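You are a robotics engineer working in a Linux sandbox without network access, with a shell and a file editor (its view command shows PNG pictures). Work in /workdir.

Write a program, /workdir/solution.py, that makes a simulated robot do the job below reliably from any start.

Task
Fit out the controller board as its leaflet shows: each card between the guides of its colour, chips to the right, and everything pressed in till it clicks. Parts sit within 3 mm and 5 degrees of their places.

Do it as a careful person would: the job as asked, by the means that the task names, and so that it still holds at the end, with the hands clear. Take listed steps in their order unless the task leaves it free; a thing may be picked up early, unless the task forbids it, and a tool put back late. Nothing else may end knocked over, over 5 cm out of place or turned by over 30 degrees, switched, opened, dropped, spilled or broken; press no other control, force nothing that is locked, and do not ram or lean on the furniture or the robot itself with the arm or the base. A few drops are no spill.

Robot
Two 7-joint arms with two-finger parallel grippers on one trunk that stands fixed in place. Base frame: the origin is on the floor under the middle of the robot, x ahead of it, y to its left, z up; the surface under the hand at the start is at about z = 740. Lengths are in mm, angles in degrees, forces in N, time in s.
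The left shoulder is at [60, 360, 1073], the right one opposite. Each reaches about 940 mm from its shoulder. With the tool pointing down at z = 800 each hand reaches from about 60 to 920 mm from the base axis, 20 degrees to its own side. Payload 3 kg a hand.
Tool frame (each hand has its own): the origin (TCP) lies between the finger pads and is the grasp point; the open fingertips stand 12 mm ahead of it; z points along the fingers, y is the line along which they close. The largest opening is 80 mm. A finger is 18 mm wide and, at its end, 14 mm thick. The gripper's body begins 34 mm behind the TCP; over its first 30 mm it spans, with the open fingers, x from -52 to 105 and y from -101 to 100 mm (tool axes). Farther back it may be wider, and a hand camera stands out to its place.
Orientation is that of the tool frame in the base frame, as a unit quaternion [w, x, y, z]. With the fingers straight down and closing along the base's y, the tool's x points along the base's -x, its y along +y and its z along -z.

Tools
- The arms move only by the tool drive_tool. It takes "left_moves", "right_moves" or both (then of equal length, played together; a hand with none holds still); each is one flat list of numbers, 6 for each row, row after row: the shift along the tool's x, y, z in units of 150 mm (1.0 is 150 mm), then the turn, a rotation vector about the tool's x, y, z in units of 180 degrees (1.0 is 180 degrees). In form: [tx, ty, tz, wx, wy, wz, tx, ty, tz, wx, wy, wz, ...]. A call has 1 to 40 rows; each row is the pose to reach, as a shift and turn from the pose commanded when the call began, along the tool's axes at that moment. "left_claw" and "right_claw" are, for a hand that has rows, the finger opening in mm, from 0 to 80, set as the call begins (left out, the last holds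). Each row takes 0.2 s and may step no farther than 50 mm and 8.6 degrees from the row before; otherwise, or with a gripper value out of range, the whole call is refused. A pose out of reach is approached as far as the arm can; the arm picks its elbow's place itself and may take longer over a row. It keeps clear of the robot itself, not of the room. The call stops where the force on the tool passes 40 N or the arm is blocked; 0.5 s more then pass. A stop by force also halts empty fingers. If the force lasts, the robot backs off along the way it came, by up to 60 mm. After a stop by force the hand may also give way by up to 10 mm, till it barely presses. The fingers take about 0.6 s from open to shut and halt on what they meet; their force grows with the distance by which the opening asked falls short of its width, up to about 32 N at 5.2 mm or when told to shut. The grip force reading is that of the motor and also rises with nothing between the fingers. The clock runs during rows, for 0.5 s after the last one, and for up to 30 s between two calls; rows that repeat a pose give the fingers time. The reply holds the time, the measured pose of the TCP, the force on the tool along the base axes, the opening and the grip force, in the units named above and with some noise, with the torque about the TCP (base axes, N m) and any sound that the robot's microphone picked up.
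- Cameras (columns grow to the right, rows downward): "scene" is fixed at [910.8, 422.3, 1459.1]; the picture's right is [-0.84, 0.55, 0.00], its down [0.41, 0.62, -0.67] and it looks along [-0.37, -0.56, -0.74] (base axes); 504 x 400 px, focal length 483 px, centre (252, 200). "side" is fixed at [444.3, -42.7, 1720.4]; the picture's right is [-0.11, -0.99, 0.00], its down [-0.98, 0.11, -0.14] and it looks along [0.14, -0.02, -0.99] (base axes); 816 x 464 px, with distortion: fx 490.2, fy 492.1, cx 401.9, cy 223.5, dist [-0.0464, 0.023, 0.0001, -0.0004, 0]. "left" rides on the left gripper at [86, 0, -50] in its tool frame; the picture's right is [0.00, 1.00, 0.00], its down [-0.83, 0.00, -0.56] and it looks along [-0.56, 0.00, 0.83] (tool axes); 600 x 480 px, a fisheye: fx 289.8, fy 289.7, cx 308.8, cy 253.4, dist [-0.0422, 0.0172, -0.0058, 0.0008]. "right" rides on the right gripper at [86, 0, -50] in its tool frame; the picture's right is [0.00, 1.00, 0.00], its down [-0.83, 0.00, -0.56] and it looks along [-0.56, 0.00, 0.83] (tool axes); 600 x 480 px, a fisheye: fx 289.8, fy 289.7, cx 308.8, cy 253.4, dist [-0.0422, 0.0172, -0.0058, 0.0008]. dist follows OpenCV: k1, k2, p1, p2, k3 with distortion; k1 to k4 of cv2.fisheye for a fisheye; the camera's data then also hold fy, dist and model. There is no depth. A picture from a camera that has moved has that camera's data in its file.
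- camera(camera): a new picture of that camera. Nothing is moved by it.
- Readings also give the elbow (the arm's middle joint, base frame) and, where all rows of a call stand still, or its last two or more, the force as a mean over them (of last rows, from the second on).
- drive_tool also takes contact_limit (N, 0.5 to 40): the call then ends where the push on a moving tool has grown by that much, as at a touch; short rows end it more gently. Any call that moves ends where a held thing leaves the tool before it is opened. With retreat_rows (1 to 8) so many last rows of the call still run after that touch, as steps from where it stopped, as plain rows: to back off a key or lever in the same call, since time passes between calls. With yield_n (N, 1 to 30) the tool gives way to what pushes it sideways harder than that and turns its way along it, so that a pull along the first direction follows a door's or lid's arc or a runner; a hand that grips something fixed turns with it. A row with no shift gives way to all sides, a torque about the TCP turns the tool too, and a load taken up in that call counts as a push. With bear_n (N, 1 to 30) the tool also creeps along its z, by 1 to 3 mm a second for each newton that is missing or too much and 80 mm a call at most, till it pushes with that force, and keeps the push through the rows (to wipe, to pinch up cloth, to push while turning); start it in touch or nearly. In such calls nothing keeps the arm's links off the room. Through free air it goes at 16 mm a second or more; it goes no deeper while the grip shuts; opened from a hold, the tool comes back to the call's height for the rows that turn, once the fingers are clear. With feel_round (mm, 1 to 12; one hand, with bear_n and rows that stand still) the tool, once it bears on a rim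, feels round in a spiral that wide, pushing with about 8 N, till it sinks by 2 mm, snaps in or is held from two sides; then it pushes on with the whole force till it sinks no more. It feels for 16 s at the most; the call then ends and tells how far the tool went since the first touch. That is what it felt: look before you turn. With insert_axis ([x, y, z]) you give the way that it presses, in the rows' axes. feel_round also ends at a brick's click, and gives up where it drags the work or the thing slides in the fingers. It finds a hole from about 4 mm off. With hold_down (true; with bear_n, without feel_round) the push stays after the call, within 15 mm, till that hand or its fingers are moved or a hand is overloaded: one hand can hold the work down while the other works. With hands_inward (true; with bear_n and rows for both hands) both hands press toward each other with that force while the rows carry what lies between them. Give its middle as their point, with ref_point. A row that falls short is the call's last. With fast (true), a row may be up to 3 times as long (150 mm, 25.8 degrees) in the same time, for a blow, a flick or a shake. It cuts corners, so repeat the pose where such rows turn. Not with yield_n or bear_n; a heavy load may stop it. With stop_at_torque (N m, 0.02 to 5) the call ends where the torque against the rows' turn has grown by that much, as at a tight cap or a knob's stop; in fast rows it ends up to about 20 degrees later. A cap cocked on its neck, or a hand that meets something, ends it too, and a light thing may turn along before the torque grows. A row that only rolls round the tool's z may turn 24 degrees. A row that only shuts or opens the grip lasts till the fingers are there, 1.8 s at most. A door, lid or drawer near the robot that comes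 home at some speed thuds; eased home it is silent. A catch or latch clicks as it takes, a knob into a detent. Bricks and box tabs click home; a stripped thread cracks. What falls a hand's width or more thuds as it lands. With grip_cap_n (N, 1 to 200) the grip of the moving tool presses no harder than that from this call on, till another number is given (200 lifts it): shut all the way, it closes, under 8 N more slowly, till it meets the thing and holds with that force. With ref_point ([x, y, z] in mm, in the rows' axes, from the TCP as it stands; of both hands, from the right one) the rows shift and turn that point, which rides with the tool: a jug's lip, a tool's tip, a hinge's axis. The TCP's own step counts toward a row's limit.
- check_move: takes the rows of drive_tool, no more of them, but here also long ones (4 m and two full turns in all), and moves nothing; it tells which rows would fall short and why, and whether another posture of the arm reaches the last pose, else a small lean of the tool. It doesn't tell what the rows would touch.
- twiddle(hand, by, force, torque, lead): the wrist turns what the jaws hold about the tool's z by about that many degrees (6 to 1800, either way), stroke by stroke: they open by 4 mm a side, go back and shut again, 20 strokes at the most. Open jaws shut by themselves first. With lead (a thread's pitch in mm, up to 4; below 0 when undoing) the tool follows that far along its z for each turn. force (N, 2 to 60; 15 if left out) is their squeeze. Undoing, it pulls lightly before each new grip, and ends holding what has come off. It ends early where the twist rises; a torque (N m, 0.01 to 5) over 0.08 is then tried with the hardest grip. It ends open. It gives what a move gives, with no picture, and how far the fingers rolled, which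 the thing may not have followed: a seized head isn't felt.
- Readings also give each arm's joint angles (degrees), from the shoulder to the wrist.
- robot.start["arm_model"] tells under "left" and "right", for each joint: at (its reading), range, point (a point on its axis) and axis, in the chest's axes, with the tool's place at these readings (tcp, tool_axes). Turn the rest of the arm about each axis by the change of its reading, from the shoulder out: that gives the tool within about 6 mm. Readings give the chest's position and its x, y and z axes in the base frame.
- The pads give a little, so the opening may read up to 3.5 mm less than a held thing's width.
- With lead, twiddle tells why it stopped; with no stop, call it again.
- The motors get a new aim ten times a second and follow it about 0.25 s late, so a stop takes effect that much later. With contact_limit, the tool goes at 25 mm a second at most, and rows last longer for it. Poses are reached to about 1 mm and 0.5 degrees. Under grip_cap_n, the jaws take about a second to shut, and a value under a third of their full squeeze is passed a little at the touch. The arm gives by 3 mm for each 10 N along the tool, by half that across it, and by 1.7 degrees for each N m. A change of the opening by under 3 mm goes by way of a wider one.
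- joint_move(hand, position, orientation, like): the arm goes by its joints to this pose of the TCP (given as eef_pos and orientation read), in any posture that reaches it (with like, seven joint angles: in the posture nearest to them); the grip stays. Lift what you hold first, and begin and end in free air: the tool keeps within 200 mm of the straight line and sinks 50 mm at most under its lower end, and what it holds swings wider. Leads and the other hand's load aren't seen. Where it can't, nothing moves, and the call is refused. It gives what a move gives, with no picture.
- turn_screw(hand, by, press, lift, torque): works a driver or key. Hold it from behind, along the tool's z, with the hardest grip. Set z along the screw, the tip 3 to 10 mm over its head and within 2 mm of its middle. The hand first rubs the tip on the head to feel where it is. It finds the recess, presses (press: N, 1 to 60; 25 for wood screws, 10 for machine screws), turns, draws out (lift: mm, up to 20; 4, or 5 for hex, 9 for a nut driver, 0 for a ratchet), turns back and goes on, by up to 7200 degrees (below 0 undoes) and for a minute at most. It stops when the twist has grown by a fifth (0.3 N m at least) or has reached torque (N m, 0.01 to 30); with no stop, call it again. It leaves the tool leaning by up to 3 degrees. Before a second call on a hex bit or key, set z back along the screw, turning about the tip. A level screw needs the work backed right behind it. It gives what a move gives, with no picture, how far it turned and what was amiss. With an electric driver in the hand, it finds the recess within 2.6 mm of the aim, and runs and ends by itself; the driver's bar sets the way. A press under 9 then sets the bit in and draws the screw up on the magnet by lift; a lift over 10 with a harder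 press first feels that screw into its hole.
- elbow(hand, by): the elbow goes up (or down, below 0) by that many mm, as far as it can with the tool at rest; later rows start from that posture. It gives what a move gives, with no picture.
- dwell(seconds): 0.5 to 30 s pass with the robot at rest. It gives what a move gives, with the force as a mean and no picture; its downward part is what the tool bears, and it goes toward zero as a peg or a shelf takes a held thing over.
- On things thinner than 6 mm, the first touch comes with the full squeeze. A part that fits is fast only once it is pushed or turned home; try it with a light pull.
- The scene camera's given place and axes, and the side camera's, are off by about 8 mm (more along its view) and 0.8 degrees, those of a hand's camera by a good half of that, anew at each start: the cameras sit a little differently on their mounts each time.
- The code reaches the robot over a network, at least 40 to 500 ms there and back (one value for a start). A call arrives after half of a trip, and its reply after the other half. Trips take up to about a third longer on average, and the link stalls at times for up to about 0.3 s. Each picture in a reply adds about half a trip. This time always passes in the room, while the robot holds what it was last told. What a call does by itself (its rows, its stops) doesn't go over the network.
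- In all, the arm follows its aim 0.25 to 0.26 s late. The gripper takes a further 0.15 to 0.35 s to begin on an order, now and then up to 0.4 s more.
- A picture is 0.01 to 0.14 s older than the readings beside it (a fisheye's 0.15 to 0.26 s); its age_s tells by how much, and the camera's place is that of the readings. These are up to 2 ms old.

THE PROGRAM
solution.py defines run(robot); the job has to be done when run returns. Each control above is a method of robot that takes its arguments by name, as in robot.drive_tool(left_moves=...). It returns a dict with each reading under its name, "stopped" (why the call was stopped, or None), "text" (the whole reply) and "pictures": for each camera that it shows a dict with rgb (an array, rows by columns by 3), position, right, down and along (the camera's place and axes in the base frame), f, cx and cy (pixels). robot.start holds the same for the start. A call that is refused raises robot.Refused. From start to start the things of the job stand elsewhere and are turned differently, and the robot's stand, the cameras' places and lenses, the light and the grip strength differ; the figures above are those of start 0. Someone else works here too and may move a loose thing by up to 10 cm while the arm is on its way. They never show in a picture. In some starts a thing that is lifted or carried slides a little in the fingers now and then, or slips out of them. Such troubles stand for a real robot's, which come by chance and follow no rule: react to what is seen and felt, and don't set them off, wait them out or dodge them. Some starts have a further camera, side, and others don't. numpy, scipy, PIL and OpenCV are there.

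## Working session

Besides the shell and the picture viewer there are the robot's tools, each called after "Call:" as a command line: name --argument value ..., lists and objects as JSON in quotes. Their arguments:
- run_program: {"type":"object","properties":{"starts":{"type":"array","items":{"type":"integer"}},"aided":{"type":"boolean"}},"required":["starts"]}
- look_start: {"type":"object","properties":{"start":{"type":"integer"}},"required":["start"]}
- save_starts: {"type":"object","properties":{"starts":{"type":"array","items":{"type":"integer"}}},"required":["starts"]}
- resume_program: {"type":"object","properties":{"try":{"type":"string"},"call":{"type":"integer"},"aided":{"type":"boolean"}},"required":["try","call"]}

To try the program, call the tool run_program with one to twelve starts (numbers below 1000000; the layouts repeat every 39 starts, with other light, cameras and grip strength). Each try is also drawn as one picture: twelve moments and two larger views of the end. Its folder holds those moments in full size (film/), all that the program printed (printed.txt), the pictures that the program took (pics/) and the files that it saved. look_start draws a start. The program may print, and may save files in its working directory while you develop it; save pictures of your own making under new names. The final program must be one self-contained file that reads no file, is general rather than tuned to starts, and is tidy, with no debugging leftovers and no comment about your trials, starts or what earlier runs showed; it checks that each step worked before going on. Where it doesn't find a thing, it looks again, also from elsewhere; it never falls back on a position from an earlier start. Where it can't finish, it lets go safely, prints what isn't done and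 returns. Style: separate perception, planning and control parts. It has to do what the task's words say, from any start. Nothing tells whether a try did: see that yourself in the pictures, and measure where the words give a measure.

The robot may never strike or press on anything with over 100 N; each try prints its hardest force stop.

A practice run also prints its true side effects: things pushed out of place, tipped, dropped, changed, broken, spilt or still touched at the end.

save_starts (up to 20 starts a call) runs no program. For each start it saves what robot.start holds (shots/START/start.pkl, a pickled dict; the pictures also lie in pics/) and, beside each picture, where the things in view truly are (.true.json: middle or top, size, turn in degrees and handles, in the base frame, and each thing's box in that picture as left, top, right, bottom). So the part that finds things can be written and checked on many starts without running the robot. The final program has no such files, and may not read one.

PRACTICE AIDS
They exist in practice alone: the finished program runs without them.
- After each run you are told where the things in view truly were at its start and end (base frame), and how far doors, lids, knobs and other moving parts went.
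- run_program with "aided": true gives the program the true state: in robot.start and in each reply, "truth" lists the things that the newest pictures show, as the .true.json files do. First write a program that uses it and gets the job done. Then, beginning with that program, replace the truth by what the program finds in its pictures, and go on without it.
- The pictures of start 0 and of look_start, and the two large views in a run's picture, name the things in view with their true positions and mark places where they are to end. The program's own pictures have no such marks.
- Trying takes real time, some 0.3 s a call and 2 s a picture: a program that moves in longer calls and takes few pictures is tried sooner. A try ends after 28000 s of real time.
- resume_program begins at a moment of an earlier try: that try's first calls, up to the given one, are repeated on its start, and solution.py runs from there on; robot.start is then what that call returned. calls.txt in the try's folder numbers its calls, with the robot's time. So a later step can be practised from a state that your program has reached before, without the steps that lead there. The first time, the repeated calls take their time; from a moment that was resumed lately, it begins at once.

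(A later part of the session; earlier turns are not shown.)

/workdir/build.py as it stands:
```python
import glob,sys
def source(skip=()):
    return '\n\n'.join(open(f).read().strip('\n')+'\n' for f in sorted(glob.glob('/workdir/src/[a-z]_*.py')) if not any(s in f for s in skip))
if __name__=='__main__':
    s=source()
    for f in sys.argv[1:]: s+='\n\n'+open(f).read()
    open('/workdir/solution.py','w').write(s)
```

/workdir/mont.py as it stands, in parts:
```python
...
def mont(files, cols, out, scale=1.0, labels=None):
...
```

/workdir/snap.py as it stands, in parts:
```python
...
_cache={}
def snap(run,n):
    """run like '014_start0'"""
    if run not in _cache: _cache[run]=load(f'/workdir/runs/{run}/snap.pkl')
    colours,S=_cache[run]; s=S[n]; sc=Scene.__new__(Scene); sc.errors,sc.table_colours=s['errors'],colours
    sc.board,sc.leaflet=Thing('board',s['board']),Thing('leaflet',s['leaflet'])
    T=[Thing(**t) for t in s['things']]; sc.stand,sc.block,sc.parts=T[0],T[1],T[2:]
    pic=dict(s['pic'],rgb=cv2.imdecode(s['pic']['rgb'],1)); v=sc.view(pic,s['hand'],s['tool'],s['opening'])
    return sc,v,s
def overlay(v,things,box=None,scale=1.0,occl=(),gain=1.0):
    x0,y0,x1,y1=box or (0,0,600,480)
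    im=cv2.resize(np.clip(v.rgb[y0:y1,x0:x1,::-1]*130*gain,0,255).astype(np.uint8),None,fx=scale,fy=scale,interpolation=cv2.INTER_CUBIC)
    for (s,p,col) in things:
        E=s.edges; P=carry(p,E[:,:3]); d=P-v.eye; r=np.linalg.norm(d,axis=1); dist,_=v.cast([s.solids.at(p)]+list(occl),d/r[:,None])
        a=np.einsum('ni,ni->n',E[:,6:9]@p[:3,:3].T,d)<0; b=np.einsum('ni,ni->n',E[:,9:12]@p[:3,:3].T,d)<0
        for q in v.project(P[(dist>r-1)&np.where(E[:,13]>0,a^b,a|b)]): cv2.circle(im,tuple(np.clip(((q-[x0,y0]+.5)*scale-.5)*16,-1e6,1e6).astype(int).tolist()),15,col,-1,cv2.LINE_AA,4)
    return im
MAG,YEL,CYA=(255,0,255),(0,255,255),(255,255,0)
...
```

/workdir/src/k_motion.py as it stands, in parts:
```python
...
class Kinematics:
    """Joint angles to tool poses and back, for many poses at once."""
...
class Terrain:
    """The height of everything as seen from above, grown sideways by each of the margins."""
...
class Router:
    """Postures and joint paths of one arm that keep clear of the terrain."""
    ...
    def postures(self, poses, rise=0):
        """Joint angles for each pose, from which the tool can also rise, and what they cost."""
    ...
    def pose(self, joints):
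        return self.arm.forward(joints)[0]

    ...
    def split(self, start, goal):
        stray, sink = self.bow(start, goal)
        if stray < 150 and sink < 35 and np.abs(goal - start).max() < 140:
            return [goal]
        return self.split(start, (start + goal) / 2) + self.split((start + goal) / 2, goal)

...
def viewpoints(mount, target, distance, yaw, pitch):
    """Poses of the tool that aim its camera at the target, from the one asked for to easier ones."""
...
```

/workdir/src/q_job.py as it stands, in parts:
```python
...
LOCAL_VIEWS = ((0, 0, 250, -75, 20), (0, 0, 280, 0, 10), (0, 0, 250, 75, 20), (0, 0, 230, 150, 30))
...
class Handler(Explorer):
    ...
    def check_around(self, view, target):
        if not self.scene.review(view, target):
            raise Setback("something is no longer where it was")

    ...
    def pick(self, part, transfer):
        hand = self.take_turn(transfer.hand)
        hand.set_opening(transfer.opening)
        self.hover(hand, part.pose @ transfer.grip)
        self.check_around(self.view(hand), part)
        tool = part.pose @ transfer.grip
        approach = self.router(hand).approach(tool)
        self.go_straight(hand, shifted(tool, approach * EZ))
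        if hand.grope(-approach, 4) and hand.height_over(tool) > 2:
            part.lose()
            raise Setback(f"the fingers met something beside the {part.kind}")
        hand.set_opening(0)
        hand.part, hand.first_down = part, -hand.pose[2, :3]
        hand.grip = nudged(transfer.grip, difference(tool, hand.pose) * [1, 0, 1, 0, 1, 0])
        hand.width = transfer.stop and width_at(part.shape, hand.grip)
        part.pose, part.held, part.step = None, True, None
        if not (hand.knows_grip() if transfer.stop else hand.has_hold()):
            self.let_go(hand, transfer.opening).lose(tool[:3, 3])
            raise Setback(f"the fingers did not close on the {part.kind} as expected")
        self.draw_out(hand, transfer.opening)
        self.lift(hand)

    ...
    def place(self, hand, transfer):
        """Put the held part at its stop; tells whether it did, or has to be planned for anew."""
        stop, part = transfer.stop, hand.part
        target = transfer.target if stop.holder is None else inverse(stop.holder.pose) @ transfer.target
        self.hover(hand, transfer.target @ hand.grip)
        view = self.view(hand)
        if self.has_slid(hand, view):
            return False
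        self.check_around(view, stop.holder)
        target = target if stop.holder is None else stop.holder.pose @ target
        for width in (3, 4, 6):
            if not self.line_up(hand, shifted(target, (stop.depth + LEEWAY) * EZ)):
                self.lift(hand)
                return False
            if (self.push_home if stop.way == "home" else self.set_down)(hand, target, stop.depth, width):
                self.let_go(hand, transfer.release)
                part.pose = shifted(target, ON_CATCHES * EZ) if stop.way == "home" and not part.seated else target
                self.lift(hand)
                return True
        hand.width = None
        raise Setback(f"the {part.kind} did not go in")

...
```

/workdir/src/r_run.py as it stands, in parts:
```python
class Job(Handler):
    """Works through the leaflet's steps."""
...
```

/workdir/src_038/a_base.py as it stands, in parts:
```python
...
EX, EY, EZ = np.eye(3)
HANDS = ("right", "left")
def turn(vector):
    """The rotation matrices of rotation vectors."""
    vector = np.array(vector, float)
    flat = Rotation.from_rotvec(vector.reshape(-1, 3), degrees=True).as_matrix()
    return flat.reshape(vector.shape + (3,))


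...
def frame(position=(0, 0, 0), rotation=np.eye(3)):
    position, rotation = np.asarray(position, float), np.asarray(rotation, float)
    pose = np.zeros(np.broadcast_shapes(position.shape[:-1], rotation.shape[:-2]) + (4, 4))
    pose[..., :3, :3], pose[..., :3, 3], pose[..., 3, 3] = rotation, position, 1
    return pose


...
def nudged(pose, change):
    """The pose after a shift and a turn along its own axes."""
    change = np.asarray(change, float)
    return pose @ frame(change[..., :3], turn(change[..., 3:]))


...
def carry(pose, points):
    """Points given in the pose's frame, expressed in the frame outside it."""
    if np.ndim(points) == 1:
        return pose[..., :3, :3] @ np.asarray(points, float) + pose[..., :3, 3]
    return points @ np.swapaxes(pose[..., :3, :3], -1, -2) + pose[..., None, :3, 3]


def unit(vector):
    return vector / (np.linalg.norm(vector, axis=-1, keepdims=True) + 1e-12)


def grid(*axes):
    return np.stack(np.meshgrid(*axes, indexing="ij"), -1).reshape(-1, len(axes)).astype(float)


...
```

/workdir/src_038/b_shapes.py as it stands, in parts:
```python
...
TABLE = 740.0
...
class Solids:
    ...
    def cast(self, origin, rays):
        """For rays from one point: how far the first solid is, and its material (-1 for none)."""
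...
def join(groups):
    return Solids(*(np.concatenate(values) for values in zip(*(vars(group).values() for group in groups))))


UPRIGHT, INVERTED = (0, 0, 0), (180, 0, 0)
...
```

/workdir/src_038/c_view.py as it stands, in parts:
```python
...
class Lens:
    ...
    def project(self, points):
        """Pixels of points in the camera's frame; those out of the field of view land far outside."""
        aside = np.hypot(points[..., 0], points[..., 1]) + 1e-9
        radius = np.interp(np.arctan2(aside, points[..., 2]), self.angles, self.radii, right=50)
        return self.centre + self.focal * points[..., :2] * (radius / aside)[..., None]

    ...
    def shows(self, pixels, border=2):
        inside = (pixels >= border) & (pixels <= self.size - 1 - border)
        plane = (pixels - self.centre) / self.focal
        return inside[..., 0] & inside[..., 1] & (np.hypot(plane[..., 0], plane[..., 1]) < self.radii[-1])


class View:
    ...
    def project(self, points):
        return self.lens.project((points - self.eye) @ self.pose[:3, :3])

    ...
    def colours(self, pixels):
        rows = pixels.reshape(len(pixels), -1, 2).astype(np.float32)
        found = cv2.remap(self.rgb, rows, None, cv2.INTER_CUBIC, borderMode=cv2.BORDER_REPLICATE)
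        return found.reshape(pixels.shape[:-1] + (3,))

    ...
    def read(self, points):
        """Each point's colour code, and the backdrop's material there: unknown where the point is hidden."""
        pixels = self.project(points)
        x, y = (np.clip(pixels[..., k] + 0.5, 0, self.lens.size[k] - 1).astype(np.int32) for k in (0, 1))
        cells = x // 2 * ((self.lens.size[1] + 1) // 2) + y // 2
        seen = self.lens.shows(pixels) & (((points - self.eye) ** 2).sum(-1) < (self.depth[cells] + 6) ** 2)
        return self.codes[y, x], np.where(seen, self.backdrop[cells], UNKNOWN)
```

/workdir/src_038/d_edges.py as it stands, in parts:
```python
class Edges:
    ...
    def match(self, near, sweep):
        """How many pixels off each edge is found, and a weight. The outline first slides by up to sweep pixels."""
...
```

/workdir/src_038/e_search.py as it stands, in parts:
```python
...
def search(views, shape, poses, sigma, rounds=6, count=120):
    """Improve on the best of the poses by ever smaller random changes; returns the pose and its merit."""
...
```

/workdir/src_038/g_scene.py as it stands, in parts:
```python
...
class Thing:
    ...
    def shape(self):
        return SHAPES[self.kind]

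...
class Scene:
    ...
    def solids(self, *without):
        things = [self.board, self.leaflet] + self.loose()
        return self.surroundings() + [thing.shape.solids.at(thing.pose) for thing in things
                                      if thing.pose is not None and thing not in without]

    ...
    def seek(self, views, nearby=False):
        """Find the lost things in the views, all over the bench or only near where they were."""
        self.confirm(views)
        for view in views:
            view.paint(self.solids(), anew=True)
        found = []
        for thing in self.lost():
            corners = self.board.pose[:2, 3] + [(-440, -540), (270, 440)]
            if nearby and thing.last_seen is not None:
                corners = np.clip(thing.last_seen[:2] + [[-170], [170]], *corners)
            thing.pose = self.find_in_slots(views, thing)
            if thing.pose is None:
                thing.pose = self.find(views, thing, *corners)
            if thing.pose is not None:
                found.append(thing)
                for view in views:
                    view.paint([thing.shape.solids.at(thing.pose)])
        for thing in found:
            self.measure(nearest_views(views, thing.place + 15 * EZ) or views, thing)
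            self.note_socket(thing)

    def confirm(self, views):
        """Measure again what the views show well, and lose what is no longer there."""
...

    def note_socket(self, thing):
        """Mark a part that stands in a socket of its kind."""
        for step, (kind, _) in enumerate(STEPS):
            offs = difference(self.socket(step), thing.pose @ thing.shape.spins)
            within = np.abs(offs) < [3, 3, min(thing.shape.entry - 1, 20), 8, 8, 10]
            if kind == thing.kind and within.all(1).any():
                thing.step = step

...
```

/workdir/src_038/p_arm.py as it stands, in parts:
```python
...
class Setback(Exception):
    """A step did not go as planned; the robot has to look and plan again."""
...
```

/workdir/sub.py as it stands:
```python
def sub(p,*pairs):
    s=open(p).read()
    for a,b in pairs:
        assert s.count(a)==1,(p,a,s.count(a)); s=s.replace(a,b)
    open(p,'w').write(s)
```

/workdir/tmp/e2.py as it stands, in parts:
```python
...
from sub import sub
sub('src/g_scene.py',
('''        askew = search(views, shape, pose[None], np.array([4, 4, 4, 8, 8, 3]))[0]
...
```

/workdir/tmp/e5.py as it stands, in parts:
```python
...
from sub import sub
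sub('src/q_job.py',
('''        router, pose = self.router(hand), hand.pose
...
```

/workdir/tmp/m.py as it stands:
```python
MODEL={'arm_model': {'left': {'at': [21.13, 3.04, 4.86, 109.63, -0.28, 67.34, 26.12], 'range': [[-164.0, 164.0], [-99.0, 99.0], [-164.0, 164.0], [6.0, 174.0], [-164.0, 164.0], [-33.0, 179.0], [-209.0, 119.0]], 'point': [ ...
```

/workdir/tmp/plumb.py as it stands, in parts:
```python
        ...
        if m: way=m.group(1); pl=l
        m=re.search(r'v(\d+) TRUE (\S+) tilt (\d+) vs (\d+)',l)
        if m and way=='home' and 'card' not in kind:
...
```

```bash
cd /workdir && cat > tmp/q.py <<'E'
import sys; sys.path.insert(0,'/workdir')
from snap import *
ims=[];lab=[]
for run,ns,m,kind in (('043_start676',(37,38,39,40),41,'memory cell'),('043_start678',(59,60,61,62),63,'capacitor'),('043_start676',(55,56,57,58),59,'memory cell')):
    f=[t for t in snap(run,m)[0].parts if t.kind==kind][0]
    print(run,f.place.round(),f.pose[:3,2].round(2))
    for n in ns:
        sc,v,s=snap(run,n)
        c=v.project(f.place[None])[0].astype(int); x0,y0=np.clip(c-[40,40],0,[520,400])
        im=overlay(v,[],(x0,y0,x0+80,y0+80),3.0,gain=0.9)
        q=v.project(carry(f.pose,f.shape.height*EZ)[None])[0]; cv2.circle(im,tuple(((q-[x0,y0]+.5)*3).astype(int).tolist()),2,MAG,-1)
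        ims.append(im);lab.append(n)
mont(ims,4,'v/a.png',labels=lab)
E
python tmp/q.py; cat src/e_search.py; sed -n '/^def freedom/,/^$/p' src/*.py
```

```text
043_start676 [ 544. -407.  748.] [ 0.91 -0.41  0.  ]
043_start678 [456.  58. 755.] [ 0.72 -0.7   0.01]
043_start676 [465.  97. 748.] [-0.7  -0.71  0.  ]
# How freely a thing can shift and turn: lying on the table, standing in a slot, or anywhere.
ON_TABLE, IN_SLOT, ANY_WAY = np.array([[1, 1, 0, 0, 0, 4], [1, 1, 0.05, 0.1, 0.1, 1], [1, 1, 1, 4, 4, 4]])


def votes(views, material, points):
    """How much more the views speak for the material at each point than for the backdrop, from -1 to 1."""
    total, count = 0, 1
    for view in views:
        codes, behind = view.read(points)
        tells = (behind != UNKNOWN) & (behind != material)
        total, count = total + tells * (CHANCES[codes, material] - CHANCES[codes, behind]), count + tells
    return total / count


def merit(views, shape, poses):
    """For each pose, the area of skin in square mm whose pixels the shape explains better than the backdrop."""
    points, normals, own, seen = shape.patches
    points, total = carry(poses, points), 0
    for view in views:
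        way = unit(carry(inverse(poses), view.eye) - shape.body)
        area = (way @ normals.T).clip(0) * seen[(way @ WAYS.T).argmax(1)]
        codes, behind = view.read(points)
        gain = CHANCES[codes, own] - np.where(own == GROUND, 0.5, CHANCES[codes, behind])
        total = total + (area * gain * (behind != UNKNOWN)).sum(1)
    return total


def above_table(shape, poses):
    return shifted(poses, np.multiply.outer((-shape.clearance(poses)).clip(0), EZ))


def search(views, shape, poses, sigma, rounds=6, count=120):
    """Improve on the best of the poses by ever smaller random changes; returns the pose and its merit."""
    poses = above_table(shape, poses)
    random, scores = np.random.default_rng(0), merit(views, shape, poses)
    for k in range(rounds):
        best = np.argsort(-scores)[:10]
        parents = poses[random.choice(best, count)]
        pivots = frame(carry(parents, shape.body))
        trials = nudged(pivots, random.normal(size=(count, 6)) * sigma * 0.7 ** k) @ inverse(pivots) @ parents
        trials = above_table(shape, trials)
        poses, scores = np.concatenate([poses[best], trials]), np.append(scores[best], merit(views, shape, trials))
    return poses[scores.argmax()], scores.max()


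def agreement(views, shape, pose, others):
    """How much better the shape explains the pixels it covers than the backdrop does.

    Returns that gain, from -1 to 1, and the area in square mm that it is drawn from, over all views.
    """
    gain, area, skin = 0.0, 1e-6, carry(pose, shape.skin)
    for view in views:
        outline = view.project(skin)
        outline = outline[view.lens.shows(outline)]
        if len(outline) < 4:
            continue
        stride = int(np.sqrt(np.ptp(outline, axis=0).prod() / 1500)) + 1
        pixels = grid(*(np.arange(int(low), high, stride) for low, high in zip(outline.min(0), outline.max(0) + 1)))
        rays = view.rays(pixels)
        distance, material = shape.solids.at(pose).cast(view.eye, rays)
        depth, behind = view.cast(others, rays)
        tells = (distance < depth + 0.5) & (behind != UNKNOWN) & (behind != material) & view.lens.shows(pixels)
        codes = view.codes[tuple(pixels[tells, ::-1].astype(int).T)]
        size = (distance[tells] * stride / view.lens.focal[0]) ** 2
        gain += size @ (CHANCES[codes, material[tells]] - CHANCES[codes, behind[tells]])
        area += size.sum()
    return gain / area, area


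def nearest_views(views, place, count=7):
    """The views that show a place from closest by."""
    around = place + grid((-8, 8), (-8, 8), (0, 8))
    showing = [view for view in views if np.mean(view.read(around)[1] != UNKNOWN) > 0.3]
    return sorted(showing, key=lambda view: np.linalg.norm(view.eye - place))[:count]


def candidates(views, shape, low, high, count=4):
    """The places within a box where the views most speak for the shape's main colour."""
    axes = [np.arange(a, b, 6.0) for a, b in zip(low, high)]
    points = grid(*axes)
    volume = votes(views, shape.colour, points).reshape([len(axis) for axis in axes])
    volume = gaussian_filter(volume.clip(0), (0.8, 0.8, 0.6), mode="nearest").ravel()
    for _ in range(count):
        if volume.max() < 0.12:
            return
        close = np.linalg.norm(points - points[volume.argmax()], axis=1) < 1.3 * np.linalg.norm(shape.half)
        yield np.average(points[close], 0, (volume[close] - 0.6 * volume.max()).clip(0))
        volume[close] = 0


def settled(shape, pose):
    """The pose of rest on the table that this pose nearly is, or None."""
    body = carry(pose, shape.body)
    for rest, spin in itertools.product(shape.rests, shape.spins):
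        swing = pose @ spin @ inverse(rest)
        if swing[2, 2] > np.cos(np.radians(9 if shape.turns > 2 else 5)):
            resting = shape.resting(rest, body[:2], np.degrees(np.arctan2(swing[1, 0], swing[0, 0])))
            return resting if abs(carry(resting, shape.body) - body)[2] < 2 else None
    return None


def freedom(shape, pose):
    """How a thing that stays put in this pose may be off it."""
    if settled(shape, pose) is not None:
        return ON_TABLE
    return IN_SLOT if pose[2, 2] > 0.997 else ANY_WAY / 3


def best_of(views, shape, poses, others, favour):
    """The pose that agrees best with the views, each weighed by its favour, with its gain and area."""
    gains, areas = np.transpose([agreement(views, shape, pose, others) for pose in poses])
    best = (gains * areas * favour).argmax()
    return poses[best], gains[best], areas[best]


def polish(views, shape, pose, others):
    """The exact pose near a rough one."""
    pose = refine(views, shape, pose, others, 3 * ANY_WAY)
    resting = settled(shape, pose)
    if resting is None:
        return above_table(shape, pose)
    return refine(views, shape, resting, others, ON_TABLE, stages=((2, 0),) * 2)


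def fit_at(views, shape, place, others):
    """The pose of a thing of this shape near a place, and its agreement with the views."""
    views = nearest_views(views, place)
    if not views:
        return None, -1, 0
    size, starts = min(np.linalg.norm(shape.half) / 4, 15), []
    for yaws in np.split(np.arange(0, 360, 10), 4)[:max(4 // shape.turns, 1)]:
        starts += [(shape.resting(rest, place[:2], yaws), np.array([size, size, 0, 0, 0, 10])) for rest in shape.rests]
        if shape.entry:
            starts.append((yawed(place, yaws) @ frame(-shape.body), np.array([size, size, size, 2, 2, 10])))
    if shape.entry:
        tumbled = frame(place, Rotation.random(300, random_state=0).as_matrix())
        starts.append((tumbled @ frame(-shape.body), 4 * ANY_WAY))
    guesses = [search(views, shape, poses, sigma, rounds=3, count=50) + (sigma,) for poses, sigma in starts
               if abs(carry(poses[0], shape.body)[2] - place[2]) < 20]
    guesses = [search(views, shape, pose[None], sigma * 0.6)
               for pose, _, sigma in sorted(guesses, key=lambda guess: -guess[1])[:4]]
    poses = [polish(views, shape, pose, others) for pose, score in guesses
             if score > 0.8 * max(other for _, other in guesses)]
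    favour = [1 if settled(shape, pose) is None else 1.08 if pose[2, 2] < 0.9 else 1.15 for pose in poses]
    return best_of(views, shape, poses, others, favour) if poses else (None, -1, 0)
def freedom(shape, pose):
    """How a thing that stays put in this pose may be off it."""
    if settled(shape, pose) is not None:
        return ON_TABLE
    return IN_SLOT if pose[2, 2] > 0.997 else ANY_WAY / 3
```

View /workdir/v/a.png

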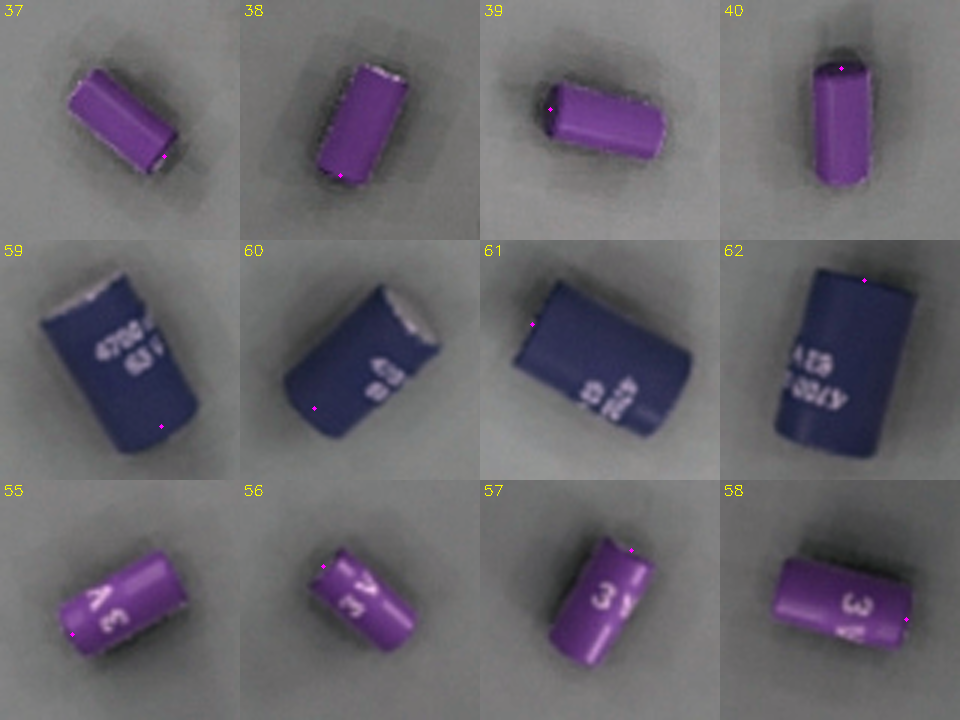

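```bash
cd /workdir && cat src/c_view.py | sed -n 40,126p; grep -E "^SEEK v[1-9].*\('(memory cell|capacitor)', '[^']* up-?0\.[0-4]" runs/*/log.txt | cut -c1-150
```

```text
        plain = self.angles if fisheye else np.tan(self.angles)
        self.radii = plain * np.polyval((k if fisheye else k[:2])[::-1] + [1], plain ** 2)

    def project(self, points):
        """Pixels of points in the camera's frame; those out of the field of view land far outside."""
        aside = np.hypot(points[..., 0], points[..., 1]) + 1e-9
        radius = np.interp(np.arctan2(aside, points[..., 2]), self.angles, self.radii, right=50)
        return self.centre + self.focal * points[..., :2] * (radius / aside)[..., None]

    def rays(self, pixels):
        plane = (pixels - self.centre) / self.focal
        angle = np.interp(np.linalg.norm(plane, axis=-1, keepdims=True), self.radii, self.angles)
        return np.concatenate([unit(plane) * np.sin(angle), np.cos(angle)], -1)

    def shows(self, pixels, border=2):
        inside = (pixels >= border) & (pixels <= self.size - 1 - border)
        plane = (pixels - self.centre) / self.focal
        return inside[..., 0] & inside[..., 1] & (np.hypot(plane[..., 0], plane[..., 1]) < self.radii[-1])


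class View:
    """One picture, the place it was taken from and the hand that stands in it."""

    def __init__(self, picture, camera, tool=None, opening=0.0, table_colour=None):
        self.camera, self.lens = camera, Lens(picture)
        left, _, right = np.linalg.svd(np.transpose([picture["right"], picture["down"], picture["along"]]))
        self.pose = self.stated = frame(picture["position"], left @ right)
        self.hand = [] if tool is None else [hand_solids(opening - 1)[0].at(tool),
                                             box("unknown", (44, 204), (-55, -32)).at(tool)]
        self.rgb = np.ascontiguousarray(picture["rgb"], np.float32)
        self.table_colour = self.commonest_colour() if table_colour is None else table_colour
        self.rgb /= self.table_colour
        self.codes = self.encode(cv2.GaussianBlur(self.rgb, (0, 0), 0.6))
        self.depth = self.backdrop = None

    @property
    def eye(self):
        return self.pose[:3, 3]

    def project(self, points):
        return self.lens.project((points - self.eye) @ self.pose[:3, :3])

    def rays(self, pixels):
        return self.lens.rays(pixels) @ self.pose[:3, :3].T

    def colours(self, pixels):
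        rows = pixels.reshape(len(pixels), -1, 2).astype(np.float32)
        found = cv2.remap(self.rgb, rows, None, cv2.INTER_CUBIC, borderMode=cv2.BORDER_REPLICATE)
        return found.reshape(pixels.shape[:-1] + (3,))

    def commonest_colour(self):
        """The colour of the bare table."""
        pixels = self.project(grid(np.arange(300, 800, 10), np.arange(-450, 400, 10), [TABLE]))
        logs = np.log(self.colours(pixels[self.lens.shows(pixels)]).clip(0) + 1)
        hues = logs - logs.mean(1, keepdims=True)
        alike = np.linalg.norm(hues[::20, None] - hues, axis=-1) < 0.025
        return np.exp(np.median(logs[alike[alike.sum(1).argmax()]], 0)) - 1

    @staticmethod
    def encode(colours):
        levels = (np.sqrt(np.clip(colours / BRIGHTEST, 0, 0.999)) * LEVELS).astype(np.int32)
        return (levels[..., 0] * LEVELS + levels[..., 1]) * LEVELS + levels[..., 2]

    def cast(self, solids, rays):
        """What lies first along each ray, the table included: its distance and material."""
        ground = (TABLE - self.eye[2]) / np.minimum(rays[:, 2], -1e-6)
        if not solids + self.hand:
            return ground, np.full(len(rays), GROUND)
        distance, material = join(solids + self.hand).cast(self.eye, rays)
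        return np.minimum(distance, ground), np.where(distance < ground, material, GROUND)

    def paint(self, solids, anew=False):
        """Add solids to the backdrop: what is known to stand in the picture, at every second pixel."""
        pixels = grid(*(np.arange(0, size, 2) for size in self.lens.size))
        distance, material = self.cast(solids, self.rays(pixels))
        if not anew:
            material = np.where(distance < self.depth, material, self.backdrop)
            distance = np.minimum(distance, self.depth)
        self.depth, self.backdrop = distance.astype(np.float32), material.astype(np.int8)

    def read(self, points):
        """Each point's colour code, and the backdrop's material there: unknown where the point is hidden."""
        pixels = self.project(points)
        x, y = (np.clip(pixels[..., k] + 0.5, 0, self.lens.size[k] - 1).astype(np.int32) for k in (0, 1))
        cells = x // 2 * ((self.lens.size[1] + 1) // 2) + y // 2
        seen = self.lens.shows(pixels) & (((points - self.eye) ** 2).sum(-1) < (self.depth[cells] + 6) ** 2)
        return self.codes[y, x], np.where(seen, self.backdrop[cells], UNKNOWN)
runs/021_start525/log.txt:SEEK v42-45 [('capacitor', '[832.1,-267.9,755.] up-0.00')] lost []
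runs/021_start525/log.txt:SEEK v49-52 [('capacitor', '[399.9,88.6,755.] up0.00')] lost []
runs/021_start535/log.txt:SEEK v70-73 [('memory cell', '[760.,-303.3,748.3] up0.00')] lost []
runs/023_start547/log.txt:SEEK v47-50 [('memory cell', '[721.6,-240.4,748.3] up0.00')] lost []
runs/023_start549/log.txt:SEEK v45-48 [('capacitor', '[362.1,29.8,755.] up0.00')] lost []
runs/023_start567/log.txt:SEEK v43-46 [('capacitor', '[751.,-366.3,755.1] up0.00')] lost []
runs/023_start568/log.txt:SEEK v67-70 [('memory cell', '[776.2,-189.3,748.3] up-0.00')] lost []
runs/023_start574/log.txt:SEEK v43-46 [('capacitor', '[719.6,-404.4,755.] up0.00')] lost []
runs/023_start574/log.txt:SEEK v49-52 [('capacitor', '[777.,-292.3,755.] up-0.00')] lost []
runs/023_start574/log.txt:SEEK v54-57 [('capacitor', '[713.,-287.3,755.] up0.00')] lost []
runs/023_start574/log.txt:SEEK v59-72 [('capacitor', '[624.9,-306.,755.] up-0.00')] lost []
runs/035_start629/log.txt:SEEK v33-36 [('capacitor', '[603.2,-350.6,755.] up-0.00')] lost []
runs/035_start629/log.txt:SEEK v38-41 [('capacitor', '[603.,-351.1,755.4] up0.02')] lost []
runs/043_start676/log.txt:SEEK v37-40 [('memory cell', '[543.9,-407.3,748.3] up0.00')] lost []
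runs/043_start676/log.txt:SEEK v55-58 [('memory cell', '[465.2,97.2,748.3] up0.00')] lost []
runs/043_start678/log.txt:SEEK v59-62 [('capacitor', '[456.1,58.3,755.2] up0.01')] lost []
runs/043_start678/log.txt:SEEK v77-80 [('capacitor', '[463.4,-93.1,755.] up0.00')] lost []
runs/043_start683/log.txt:SEEK v50-53 [('memory cell', '[727.4,-278.5,748.3] up0.00')] lost []
```

```bash
cd /workdir && cat > tmp/t_ends.py <<'E'
import sys,re,glob; sys.path.insert(0,'/workdir')
import snap as SN
from snap import *
for f in sorted(glob.glob('runs/*/log.txt')):
    L=open(f).read().split('\n'); run=f.split('/')[1]
    for i,l in enumerate(L):
        m=re.match(r"SEEK v([1-9]\d*)-(\d+).*\('(memory cell|capacitor)', '[^']* up-?0\.[0-4]",l)
        if not m: continue
        a,b,kind=int(m[1]),int(m[2]),m[3]
        try: t=[t for t in snap(run,b+1)[0].parts if t.kind==kind][0]
        except Exception as e: print(run,'skip',repr(e)[:50]); continue
        if t.pose is None: continue
        tr=next((re.search(r'tilt (\d+) vs (\d+)',x).groups() for x in L[i:i+25] if 'TRUE' in x),None)
        out=[]
        for end,sg in ((t.shape.height,1),(0,-1)):
            o=[]
            for n in list(range(a,b+2))[-8:]:
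                sc,v,s=snap(run,n)
                P=carry(t.pose,grid([-.4,0,.4],[-.4,0,.4],[0])*t.shape.half+end*EZ)
                c=sg*unit(v.eye-P[4])@t.pose[:3,2]
                if c>0.05 and v.lens.shows(v.project(P)).all(): o.append('%.2f:%.2f'%(c,np.median(v.colours(v.project(P))[:,1])))
            out.append(' '.join(o))
        print(run,a,kind[:3],tr,'| top',out[0],'| bottom',out[1])
    SN._cache.clear()
E
python tmp/t_ends.py
```

```text
021_start525 42 cap ('90', '90') | top  | bottom 0.49:0.18 0.45:0.21 0.11:0.50 0.22:0.38
021_start525 49 cap ('1', '0') | top  | bottom 0.34:0.42
021_start535 70 mem ('90', '90') | top 0.37:0.49 0.24:0.52 | bottom 
023_start547 47 mem ('0', '0') | top 0.61:0.50 | bottom 0.24:0.37 0.17:0.40
023_start549 45 cap ('0', '0') | top 0.14:0.59 0.11:0.56 | bottom 0.13:0.54
023_start567 43 cap ('0', '0') | top  | bottom 0.52:0.22 0.26:0.37 0.11:0.54 0.36:0.29
023_start568 67 mem ('118', '90') | top  | bottom 0.31:0.23 0.06:0.26 0.40:0.30
023_start574 43 cap ('1', '0') | top 0.27:0.70 0.13:0.73 0.32:0.61 0.66:0.80 | bottom 
023_start574 49 cap None | top 0.64:0.22 | bottom 0.34:0.64 0.42:0.77
023_start574 54 cap ('0', '0') | top 0.26:0.33 0.21:0.35 0.37:0.24 0.64:0.19 | bottom 
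023_start574 59 cap ('0', '0') | top 0.68:0.78 | bottom 0.70:0.20 0.64:0.21 0.13:1.39
035_start629 33 cap ('1', '0') | top 0.67:0.17 | bottom 0.23:0.85 0.13:0.81
035_start629 38 cap ('1', '0') | top 0.14:0.76 | bottom 0.16:0.29
043_start676 37 mem ('180', '0') | top 0.09:0.59 0.27:0.31 0.29:0.27 0.63:0.16 | bottom 
043_start676 55 mem ('1', '0') | top 0.21:0.59 0.14:0.65 0.61:0.84 | bottom 0.06:0.57
043_start678 59 cap ('179', '0') | top 0.65:0.17 | bottom 0.11:0.95 0.22:0.92
043_start678 77 cap ('0', '0') | top 0.13:0.84 0.23:0.79 | bottom 
043_start683 50 mem ('90', '90') | top 0.28:0.56 | bottom 0.37:0.33 0.11:0.49
```

```bash
cd /workdir && python - <<'E'
from sub import sub
sub('src/g_scene.py',
('''            self.note_socket(thing)

''','''            self.turn_round(views, thing)
            self.note_socket(thing)

'''),
('''    def note_socket(self, thing):
''','''    def turn_round(self, views, thing, doubt=0.0):
        """Turn a can's pose end for end if the views show its pale top at the other end; tells whether they do."""
        shape, others, evidence = thing.shape, self.solids(thing), 0
        for view, side in itertools.product(views if shape.turns > 2 else [], (-1, 1)):
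            sight = carry(thing.pose, shape.body + shape.half * grid((-0.4, 0, 0.4), (-0.4, 0, 0.4), [side])) - view.eye
            pixels, facing = view.project(view.eye + sight), -side * unit(sight.mean(0)) @ thing.pose[:3, 2]
            hidden = view.cast(others, unit(sight))[0] < np.linalg.norm(sight, axis=1) - 1
            if facing > 0.15 and view.lens.shows(pixels).all() and not hidden.any():
                green = max(np.median(view.colours(pixels)[:, 1]), 0.1)
                evidence += side * (facing - 0.15) ** 2 * np.log(green / 0.45)
        if evidence < -doubt:
            thing.pose = thing.pose @ frame(shape.height * EZ, turn(INVERTED))
        return evidence < -doubt

    def note_socket(self, thing):
'''))
sub('src/q_job.py',
('''        self.check_around(self.view(hand), part)
        tool = part.pose @ transfer.grip
''','''        view = self.view(hand)
        self.check_around(view, part)
        if self.scene.turn_round([view], part, doubt=0.03):
            raise Setback(f"the {part.kind} lies the other way round")
        tool = part.pose @ transfer.grip
'''))
E
cat dev.py | head -20; cat > tmp/t_ends2.py <<'E'
import sys,re,glob; sys.path.insert(0,'/workdir')
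import snap as SN
from snap import *
import inspect
for f in sorted(glob.glob('runs/*/log.txt')):
    L=open(f).read().split('\n'); run=f.split('/')[1]
    if int(run[:3])<21: continue
    for i,l in enumerate(L):
        m=re.match(r"SEEK v([1-9]\d*)-(\d+).*\('(memory cell|capacitor)', '[^']* up(\S+)'",l)
        if not m: continue
        a,b,kind=int(m[1]),int(m[2]),m[3]
        try: sc,vh,s=snap(run,b+1); t=[t for t in sc.parts if t.kind==kind][0]
        except Exception as e: continue
        if t.pose is None: continue
        P=t.pose; V=[snap(run,n)[1] for n in range(a,b+1)]
        f1=sc.turn_round(V,t); f2=sc.turn_round([vh],t,0.03)
        print(run,a,kind[:3],'up',m[4],'seek flips' if f1 else '-','hover flips' if f2 else '-')
    SN._cache.clear()
E
python tmp/t_ends2.py
```

```text
import pickle,time,json,glob,os,sys
sys.path.insert(0,'/workdir')
for _f in sorted(glob.glob('/workdir/src/[a-z]_*.py')): exec(compile(open(_f).read(),_f,'exec'))
from mont import mont
from truth import truth
np.set_printoptions(suppress=True,precision=2,linewidth=200)
MOUNT=frame([86,0,-50],np.transpose([[0,1,0],[-.8274,0,-.5617],[-.5617,0,.8274]]))
def load(f): return pickle.load(open(f,'rb'))
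def hview(pic,hand,n,opening=80):
    v=View(pic,hand,n); return View(pic,hand,n,v.stated@inverse(MOUNT),opening)
def draw(v,things,scale=2,gain=1.4,occl=()):
    im=cv2.resize(np.clip(v.rgb[...,::-1]*gain,0,255).astype(np.uint8),None,fx=scale,fy=scale,interpolation=cv2.INTER_CUBIC)
    S=[s.solids.at(p) for s,p in things]+list(occl)
    for s,p in things:
        E=s.edges; P=carry(p,E[:,:3]); d=P-v.eye; r=np.linalg.norm(d,axis=1); dist,_=v.cast(S,d/r[:,None])
        a=np.einsum('ni,ni->n',E[:,6:9]@p[:3,:3].T,d)<0; b=np.einsum('ni,ni->n',E[:,9:12]@p[:3,:3].T,d)<0
        ok=(dist>r-1)&np.where(E[:,13]>0,a^b,a|b)
        for u in v.project(P[ok]): cv2.circle(im,tuple(np.clip(((u+.5)*scale-.5)*16,-1e6,1e6).astype(int).tolist()),14,(255,0,255),-1,cv2.LINE_AA,4)
    return im
021_start511 36 cap up 1.00 - -
021_start525 42 cap up -0.00 - -
021_start525 49 cap up 0.00 - -
021_start525 58 cap up 1.00 - -
021_start535 70 mem up 0.00 - -
022_start528 31 cap up 1.00 - -
023_start547 47 mem up 0.00 - -
023_start549 39 cap up -0.65 - -
023_start549 45 cap up 0.00 - -
023_start567 43 cap up 0.00 - -
023_start568 67 mem up -0.00 - -
023_start574 43 cap up 0.00 - -
023_start574 49 cap up -0.00 seek flips -
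023_start574 54 cap up 0.00 seek flips -
023_start574 59 cap up -0.00 - -
029_start539 39 cap up 1.00 - -
035_start625 31 cap up 1.00 - -
035_start629 33 cap up -0.00 seek flips -
035_start629 38 cap up 0.02 - -
043_start673 31 mem up 1.00 - -
043_start676 37 mem up 0.00 seek flips -
043_start676 46 mem up -1.00 seek flips -
043_start676 55 mem up 0.00 - -
043_start678 45 cap up -1.00 - -
043_start678 50 cap up -1.00 - -
043_start678 59 cap up 0.01 seek flips -
043_start678 68 cap up -1.00 - -
043_start678 77 cap up 0.00 - -
043_start678 82 cap up 1.00 - -
043_start683 50 mem up 0.00 - -
```

```bash
cd /workdir && cat > tmp/q.py <<'E'
import sys; sys.path.insert(0,'/workdir')
from snap import *
ims=[];lab=[]
for run,ns,m,kind in (('043_start676',(46,47,48,50),50,'memory cell'),('043_start673',(31,32,33,35),35,'memory cell')):
    f=[t for t in snap(run,m)[0].parts if t.kind==kind][0]
    for n in ns:
        sc,v,s=snap(run,n)
        P=carry(f.pose,(f.shape.height if f.pose[2,2]>0 else 0)*EZ)
        print(n,v.colours(v.project(P+grid((-3,0,3),(-3,0,3),[0]))).mean(0))
        c=v.project(f.place[None])[0].astype(int); x0,y0=np.clip(c-[30,30],0,[540,420])
        ims.append(overlay(v,[],(x0,y0,x0+60,y0+60),3.0,gain=0.9));lab.append(n)
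mont(ims,4,'v/a.png',labels=lab)
E
python tmp/q.py
```

```text
46 [0.9  0.48 1.14]
47 [0.93 0.51 1.17]
48 [0.91 0.48 1.13]
50 [0.9  0.48 1.12]
31 [1.29 1.14 1.26]
32 [1.56 1.39 1.53]
33 [1.56 1.37 1.51]
35 [1.91 1.67 1.83]
```

View /workdir/v/a.png

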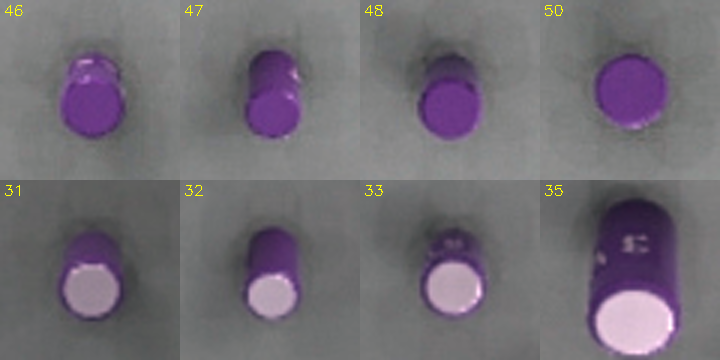

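```bash
cd /workdir && python - <<'E'
from sub import sub
sub('src/g_scene.py',
('''        """Turn a can's pose end for end if the views show its pale top at the other end; tells whether they do."""
        shape, others, evidence = thing.shape, self.solids(thing), 0
        for view, side in itertools.product(views if shape.turns > 2 else [], (-1, 1)):
            sight = carry(thing.pose, shape.body + shape.half * grid((-0.4, 0, 0.4), (-0.4, 0, 0.4), [side])) - view.eye
            pixels, facing = view.project(view.eye + sight), -side * unit(sight.mean(0)) @ thing.pose[:3, 2]
            hidden = view.cast(others, unit(sight))[0] < np.linalg.norm(sight, axis=1) - 1
            if facing > 0.15 and view.lens.shows(pixels).all() and not hidden.any():
                green = max(np.median(view.colours(pixels)[:, 1]), 0.1)
                evidence += side * (facing - 0.15) ** 2 * np.log(green / 0.45)
''','''        """Turn a can's pose end for end if the views show its pale top at the other end; tells whether they do.

        Either end looks the paler the more it faces upward.
        """
        shape, others, evidence = thing.shape, self.solids(thing), 0
        for view, side in itertools.product(views if shape.turns > 2 else [], (-1, 1)):
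            disc = carry(thing.pose, shape.body + shape.half * grid((-0.4, 0, 0.4), (-0.4, 0, 0.4), [side]))
            pixels, sight, normal = view.project(disc), disc - view.eye, side * thing.pose[:3, 2]
            hidden = view.cast(others, unit(sight))[0] < np.linalg.norm(sight, axis=1) - 1
            facing = -normal @ unit(sight.mean(0))
            if facing > 0.15 and view.lens.shows(pixels).all() and not hidden.any():
                paleness = np.median(view.colours(pixels)[:, 1]) / (0.45 + 0.3 * max(normal[2], 0))
                evidence += side * (facing - 0.15) ** 2 * np.log(max(paleness, 0.2))
'''))
E
python tmp/t_ends2.py | grep flips
cat > tmp/t_ends3.py <<'E'
import sys,re,glob; sys.path.insert(0,'/workdir')
import snap as SN
from snap import *
n=bad=0
for f in sorted(glob.glob('runs/04[13]*/log.txt')+glob.glob('runs/035*/log.txt')):
    run=f.split('/')[1]; txt=open(f).read()
    for m in re.finditer(r"v(\d+) track (memory cell|capacitor)",txt):
        sc,v,s=snap(run,int(m[1])); t=[t for t in sc.parts if t.kind==m[2]][0]; up=t.pose[2,2]
        n+=1
        if sc.turn_round([v],t,0.03): print(run,m[1],m[2],'hover flips',round(up,2))
    sc=snap(run,14)[0]; V=[snap(run,k)[1] for k in range(14)]
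    for v in V: v.pose=nudged(v.stated,sc.errors[HANDS.index(v.camera)])
    for t in sc.parts:
        if t.shape.turns>2 and t.pose is not None and sc.turn_round(V,t): print(run,t.kind,'survey flips')
    SN._cache.clear()
print(n)
E
python tmp/t_ends3.py; python res.py 043_start683 24 tmp/x1.py
```

```text
023_start574 49 cap up -0.00 seek flips -
023_start574 54 cap up 0.00 seek flips -
035_start629 33 cap up -0.00 seek flips -
043_start676 37 mem up 0.00 seek flips -
043_start678 59 cap up 0.01 seek flips -
035_start629 37 capacitor hover flips -0.0
043_start676 41 memory cell hover flips 0.0
043_start678 63 capacitor hover flips 0.01
90
call 109 109 212.6 s camera
```

```bash
cd /workdir && cat > tmp/x_route.py <<'E'
def _work(self):
    h=self.hands['right']; print('J',h.joints.round(2).tolist())
Job.work=_work
Job.withdraw=lambda s:None
E
python res.py 043_start683 24 tmp/x_route.py; grep -c "no free way" runs/0[34]*/log.txt | grep -v ":0"
```

```text
call 109 109 212.6 s camera
runs/030_start593/log.txt:1
runs/030_start606/log.txt:2
runs/043_start683/log.txt:4
```

Call:
resume_program --try "043_start683" --call 109 --aided true

```text
start 683: the program ran to its end; ended at 214 s after 3 calls; force stops 0; side effects: none; picture: runs/044_start683/film.png
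truly, at the start (base frame, mm): white circuit card middle [558.0, 128.0, 787.0], turned -100.0 degrees; red circuit card middle [545.0, 55.0, 787.0], turned -100.0 degrees; yellow circuit card middle [570.0, 197.0, 787.0], turned -100.0 degrees; green circuit card middle [551.0, 91.0, 787.0], turned -100.0 degrees; blue circuit card middle [564.0, 162.0, 787.0], turned -100.0 degrees; relay middle [431.0, 6.0, 762.0], turned 167.0 degrees; blade fuse middle [590.0, -342.0, 744.0], turned -129.0 degrees; relay middle [496.0, -158.0, 762.0], turned -165.0 degrees; blade fuse middle [684.0, -306.0, 744.0], turned 50.0 degrees; green loop plug middle [550.0, -2.0, 759.0], turned -123.0 degrees; orange loop plug middle [727.0, -230.0, 759.0], turned 99.0 degrees; capacitor middle [647.0, -380.0, 763.0], turned -94.0 degrees; memory cell middle [636.0, -229.0, 757.0], turned 31.0 degrees; card stand middle [558.0, 130.0, 753.0], turned -100.0 degrees; parts block middle [575.0, -118.0, 747.0], turned -90.0 degrees
truly, at the end (base frame, mm): white circuit card middle [408.0, -265.0, 744.0], turned 65.0 degrees; red circuit card middle [545.0, 55.0, 787.0], turned -100.0 degrees; yellow circuit card middle [570.0, 197.0, 787.0], turned -100.0 degrees; green circuit card middle [551.0, 91.0, 787.0], turned -100.0 degrees; blue circuit card middle [564.0, 162.0, 787.0], turned -100.0 degrees; relay middle [431.0, 6.0, 762.0], turned 167.0 degrees; blade fuse middle [590.0, -342.0, 744.0], turned -129.0 degrees; relay middle [496.0, -158.0, 762.0], turned -165.0 degrees; blade fuse middle [684.0, -306.0, 744.0], turned 50.0 degrees; green loop plug middle [550.0, -2.0, 759.0], turned -123.0 degrees; orange loop plug middle [727.0, -230.0, 759.0], turned 99.0 degrees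; capacitor middle [647.0, -380.0, 763.0], turned -94.0 degrees; memory cell middle [636.0, -229.0, 757.0], turned 31.0 degrees; parts block middle [575.0, -118.0, 747.0], turned -90.0 degrees; force sensor middle [585.0, 525.0, 752.0], turned -90.0 degrees; stop button middle [665.0, 520.0, 752.0], turned -90.0 degrees
J [143.44, 20.83, -66.32, 165.3, 117.43, -27.0, -189.48]
Not done: white card, red card, yellow card, green card, blue card, relay, relay, memory cell, capacitor, fuse, fuse, orange plug, green plug.
cpu 0 sim 0 calls 0
```

```bash
cd /workdir && cat > tmp/t_r.py <<'E'
import sys; sys.path.insert(0,'/workdir')
from snap import *
exec(open('/workdir/tmp/m.py').read())
sc,v,s=snap('043_start683',25); arms={h:Kinematics(MODEL,h) for h in HANDS}; arm=arms['right']
J=np.array([143.44, 20.83, -66.32, 165.3, 117.43, -27.0, -189.48])
r=Router(arm,Terrain(sc.solids()),58)
print(arm.low,arm.high); print(r.pose(J), snap('043_start683',24)[2]['tool'])
for st in LOCAL_VIEWS:
    poses=viewpoints(MOUNT,np.array([422,-235,TABLE+10.]),*st[2:]); print(st,*r.postures(poses),sep='\n')
E
python tmp/t_r.py
```

```text
[-158.  -93. -158.   12. -158.  -27. -203.] [158.  93. 158. 168. 158. 173. 113.]
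[[   0.6    -0.48    0.64  311.1 ]
 [  -0.43   -0.87   -0.25 -219.17]
 [   0.67   -0.13   -0.73  909.79]
 [   0.      0.      0.      1.  ]] [[   0.6    -0.48    0.64  310.5 ]
 [  -0.43   -0.87   -0.25 -219.1 ]
 [   0.67   -0.13   -0.73  909.6 ]
 [   0.      0.      0.      1.  ]]
(0, 0, 250, -75, 20)
[[  10.83  -10.58    2.9   156.89   33.71   39.19   61.28]
 [  11.08  -14.47    2.91  156.49   31.37   42.83   64.76]
 [ 146.32   36.68 -119.5   167.76   79.39   45.29   32.08]
 [   0.      0.      0.      0.      0.      0.      0.  ]
 [   0.      0.      0.      0.      0.      0.      0.  ]
 [   0.      0.      0.      0.      0.      0.      0.  ]
 [   0.      0.      0.      0.      0.      0.      0.  ]]
[0.   0.   3.12  inf  inf  inf  inf]
(0, 0, 280, 0, 10)
[[ 19.4  -17.76   0.47 157.43   4.62  49.84  16.59]
 [ 19.84 -22.64   0.48 157.76   4.48  54.36  17.38]
 [  0.     0.     0.     0.     0.     0.     0.  ]
 [  0.     0.     0.     0.     0.     0.     0.  ]
 [  0.     0.     0.     0.     0.     0.     0.  ]
 [  0.     0.     0.     0.     0.     0.     0.  ]
 [  0.     0.     0.     0.     0.     0.     0.  ]]
[ 0.  0. inf inf inf inf inf]
(0, 0, 250, 75, 20)
[[ 26.75  -5.56  -2.06 149.24 -19.99  51.18 -35.62]
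 [ 26.4   -9.43  -2.04 149.15 -19.25  54.88 -37.39]
 [ 30.59 -15.93  -3.02 163.34 -36.64  39.45 -14.69]
 [ 31.38 -23.19  -3.06 164.81 -33.22  44.65 -18.62]
 [  0.     0.     0.     0.     0.     0.     0.  ]
 [152.6   86.   -96.35 168.    70.43  71.61 -62.16]
 [  0.     0.     0.     0.     0.     0.     0.  ]]
[0.   0.   0.33 0.7   inf 2.96  inf]
(0, 0, 230, 150, 30)
[[  27.01  -12.05   -2.72  164.99  -72.29   25.83  -59.34]
 [  28.27  -17.54   -3.26  166.17  -64.49   28.12  -67.51]
 [   0.      0.      0.      0.      0.      0.      0.  ]
 [   0.      0.      0.      0.      0.      0.      0.  ]
 [ 151.43   68.24  -98.32  168.   -108.88  -17.56   22.54]
 [  50.01  -15.04   -4.81  166.37  -63.64   51.27   -1.19]
 [  49.97  -24.63   -4.12  166.67  -45.     56.56   10.96]]
[1.05 1.16  inf  inf 4.25 1.18 1.17]
```

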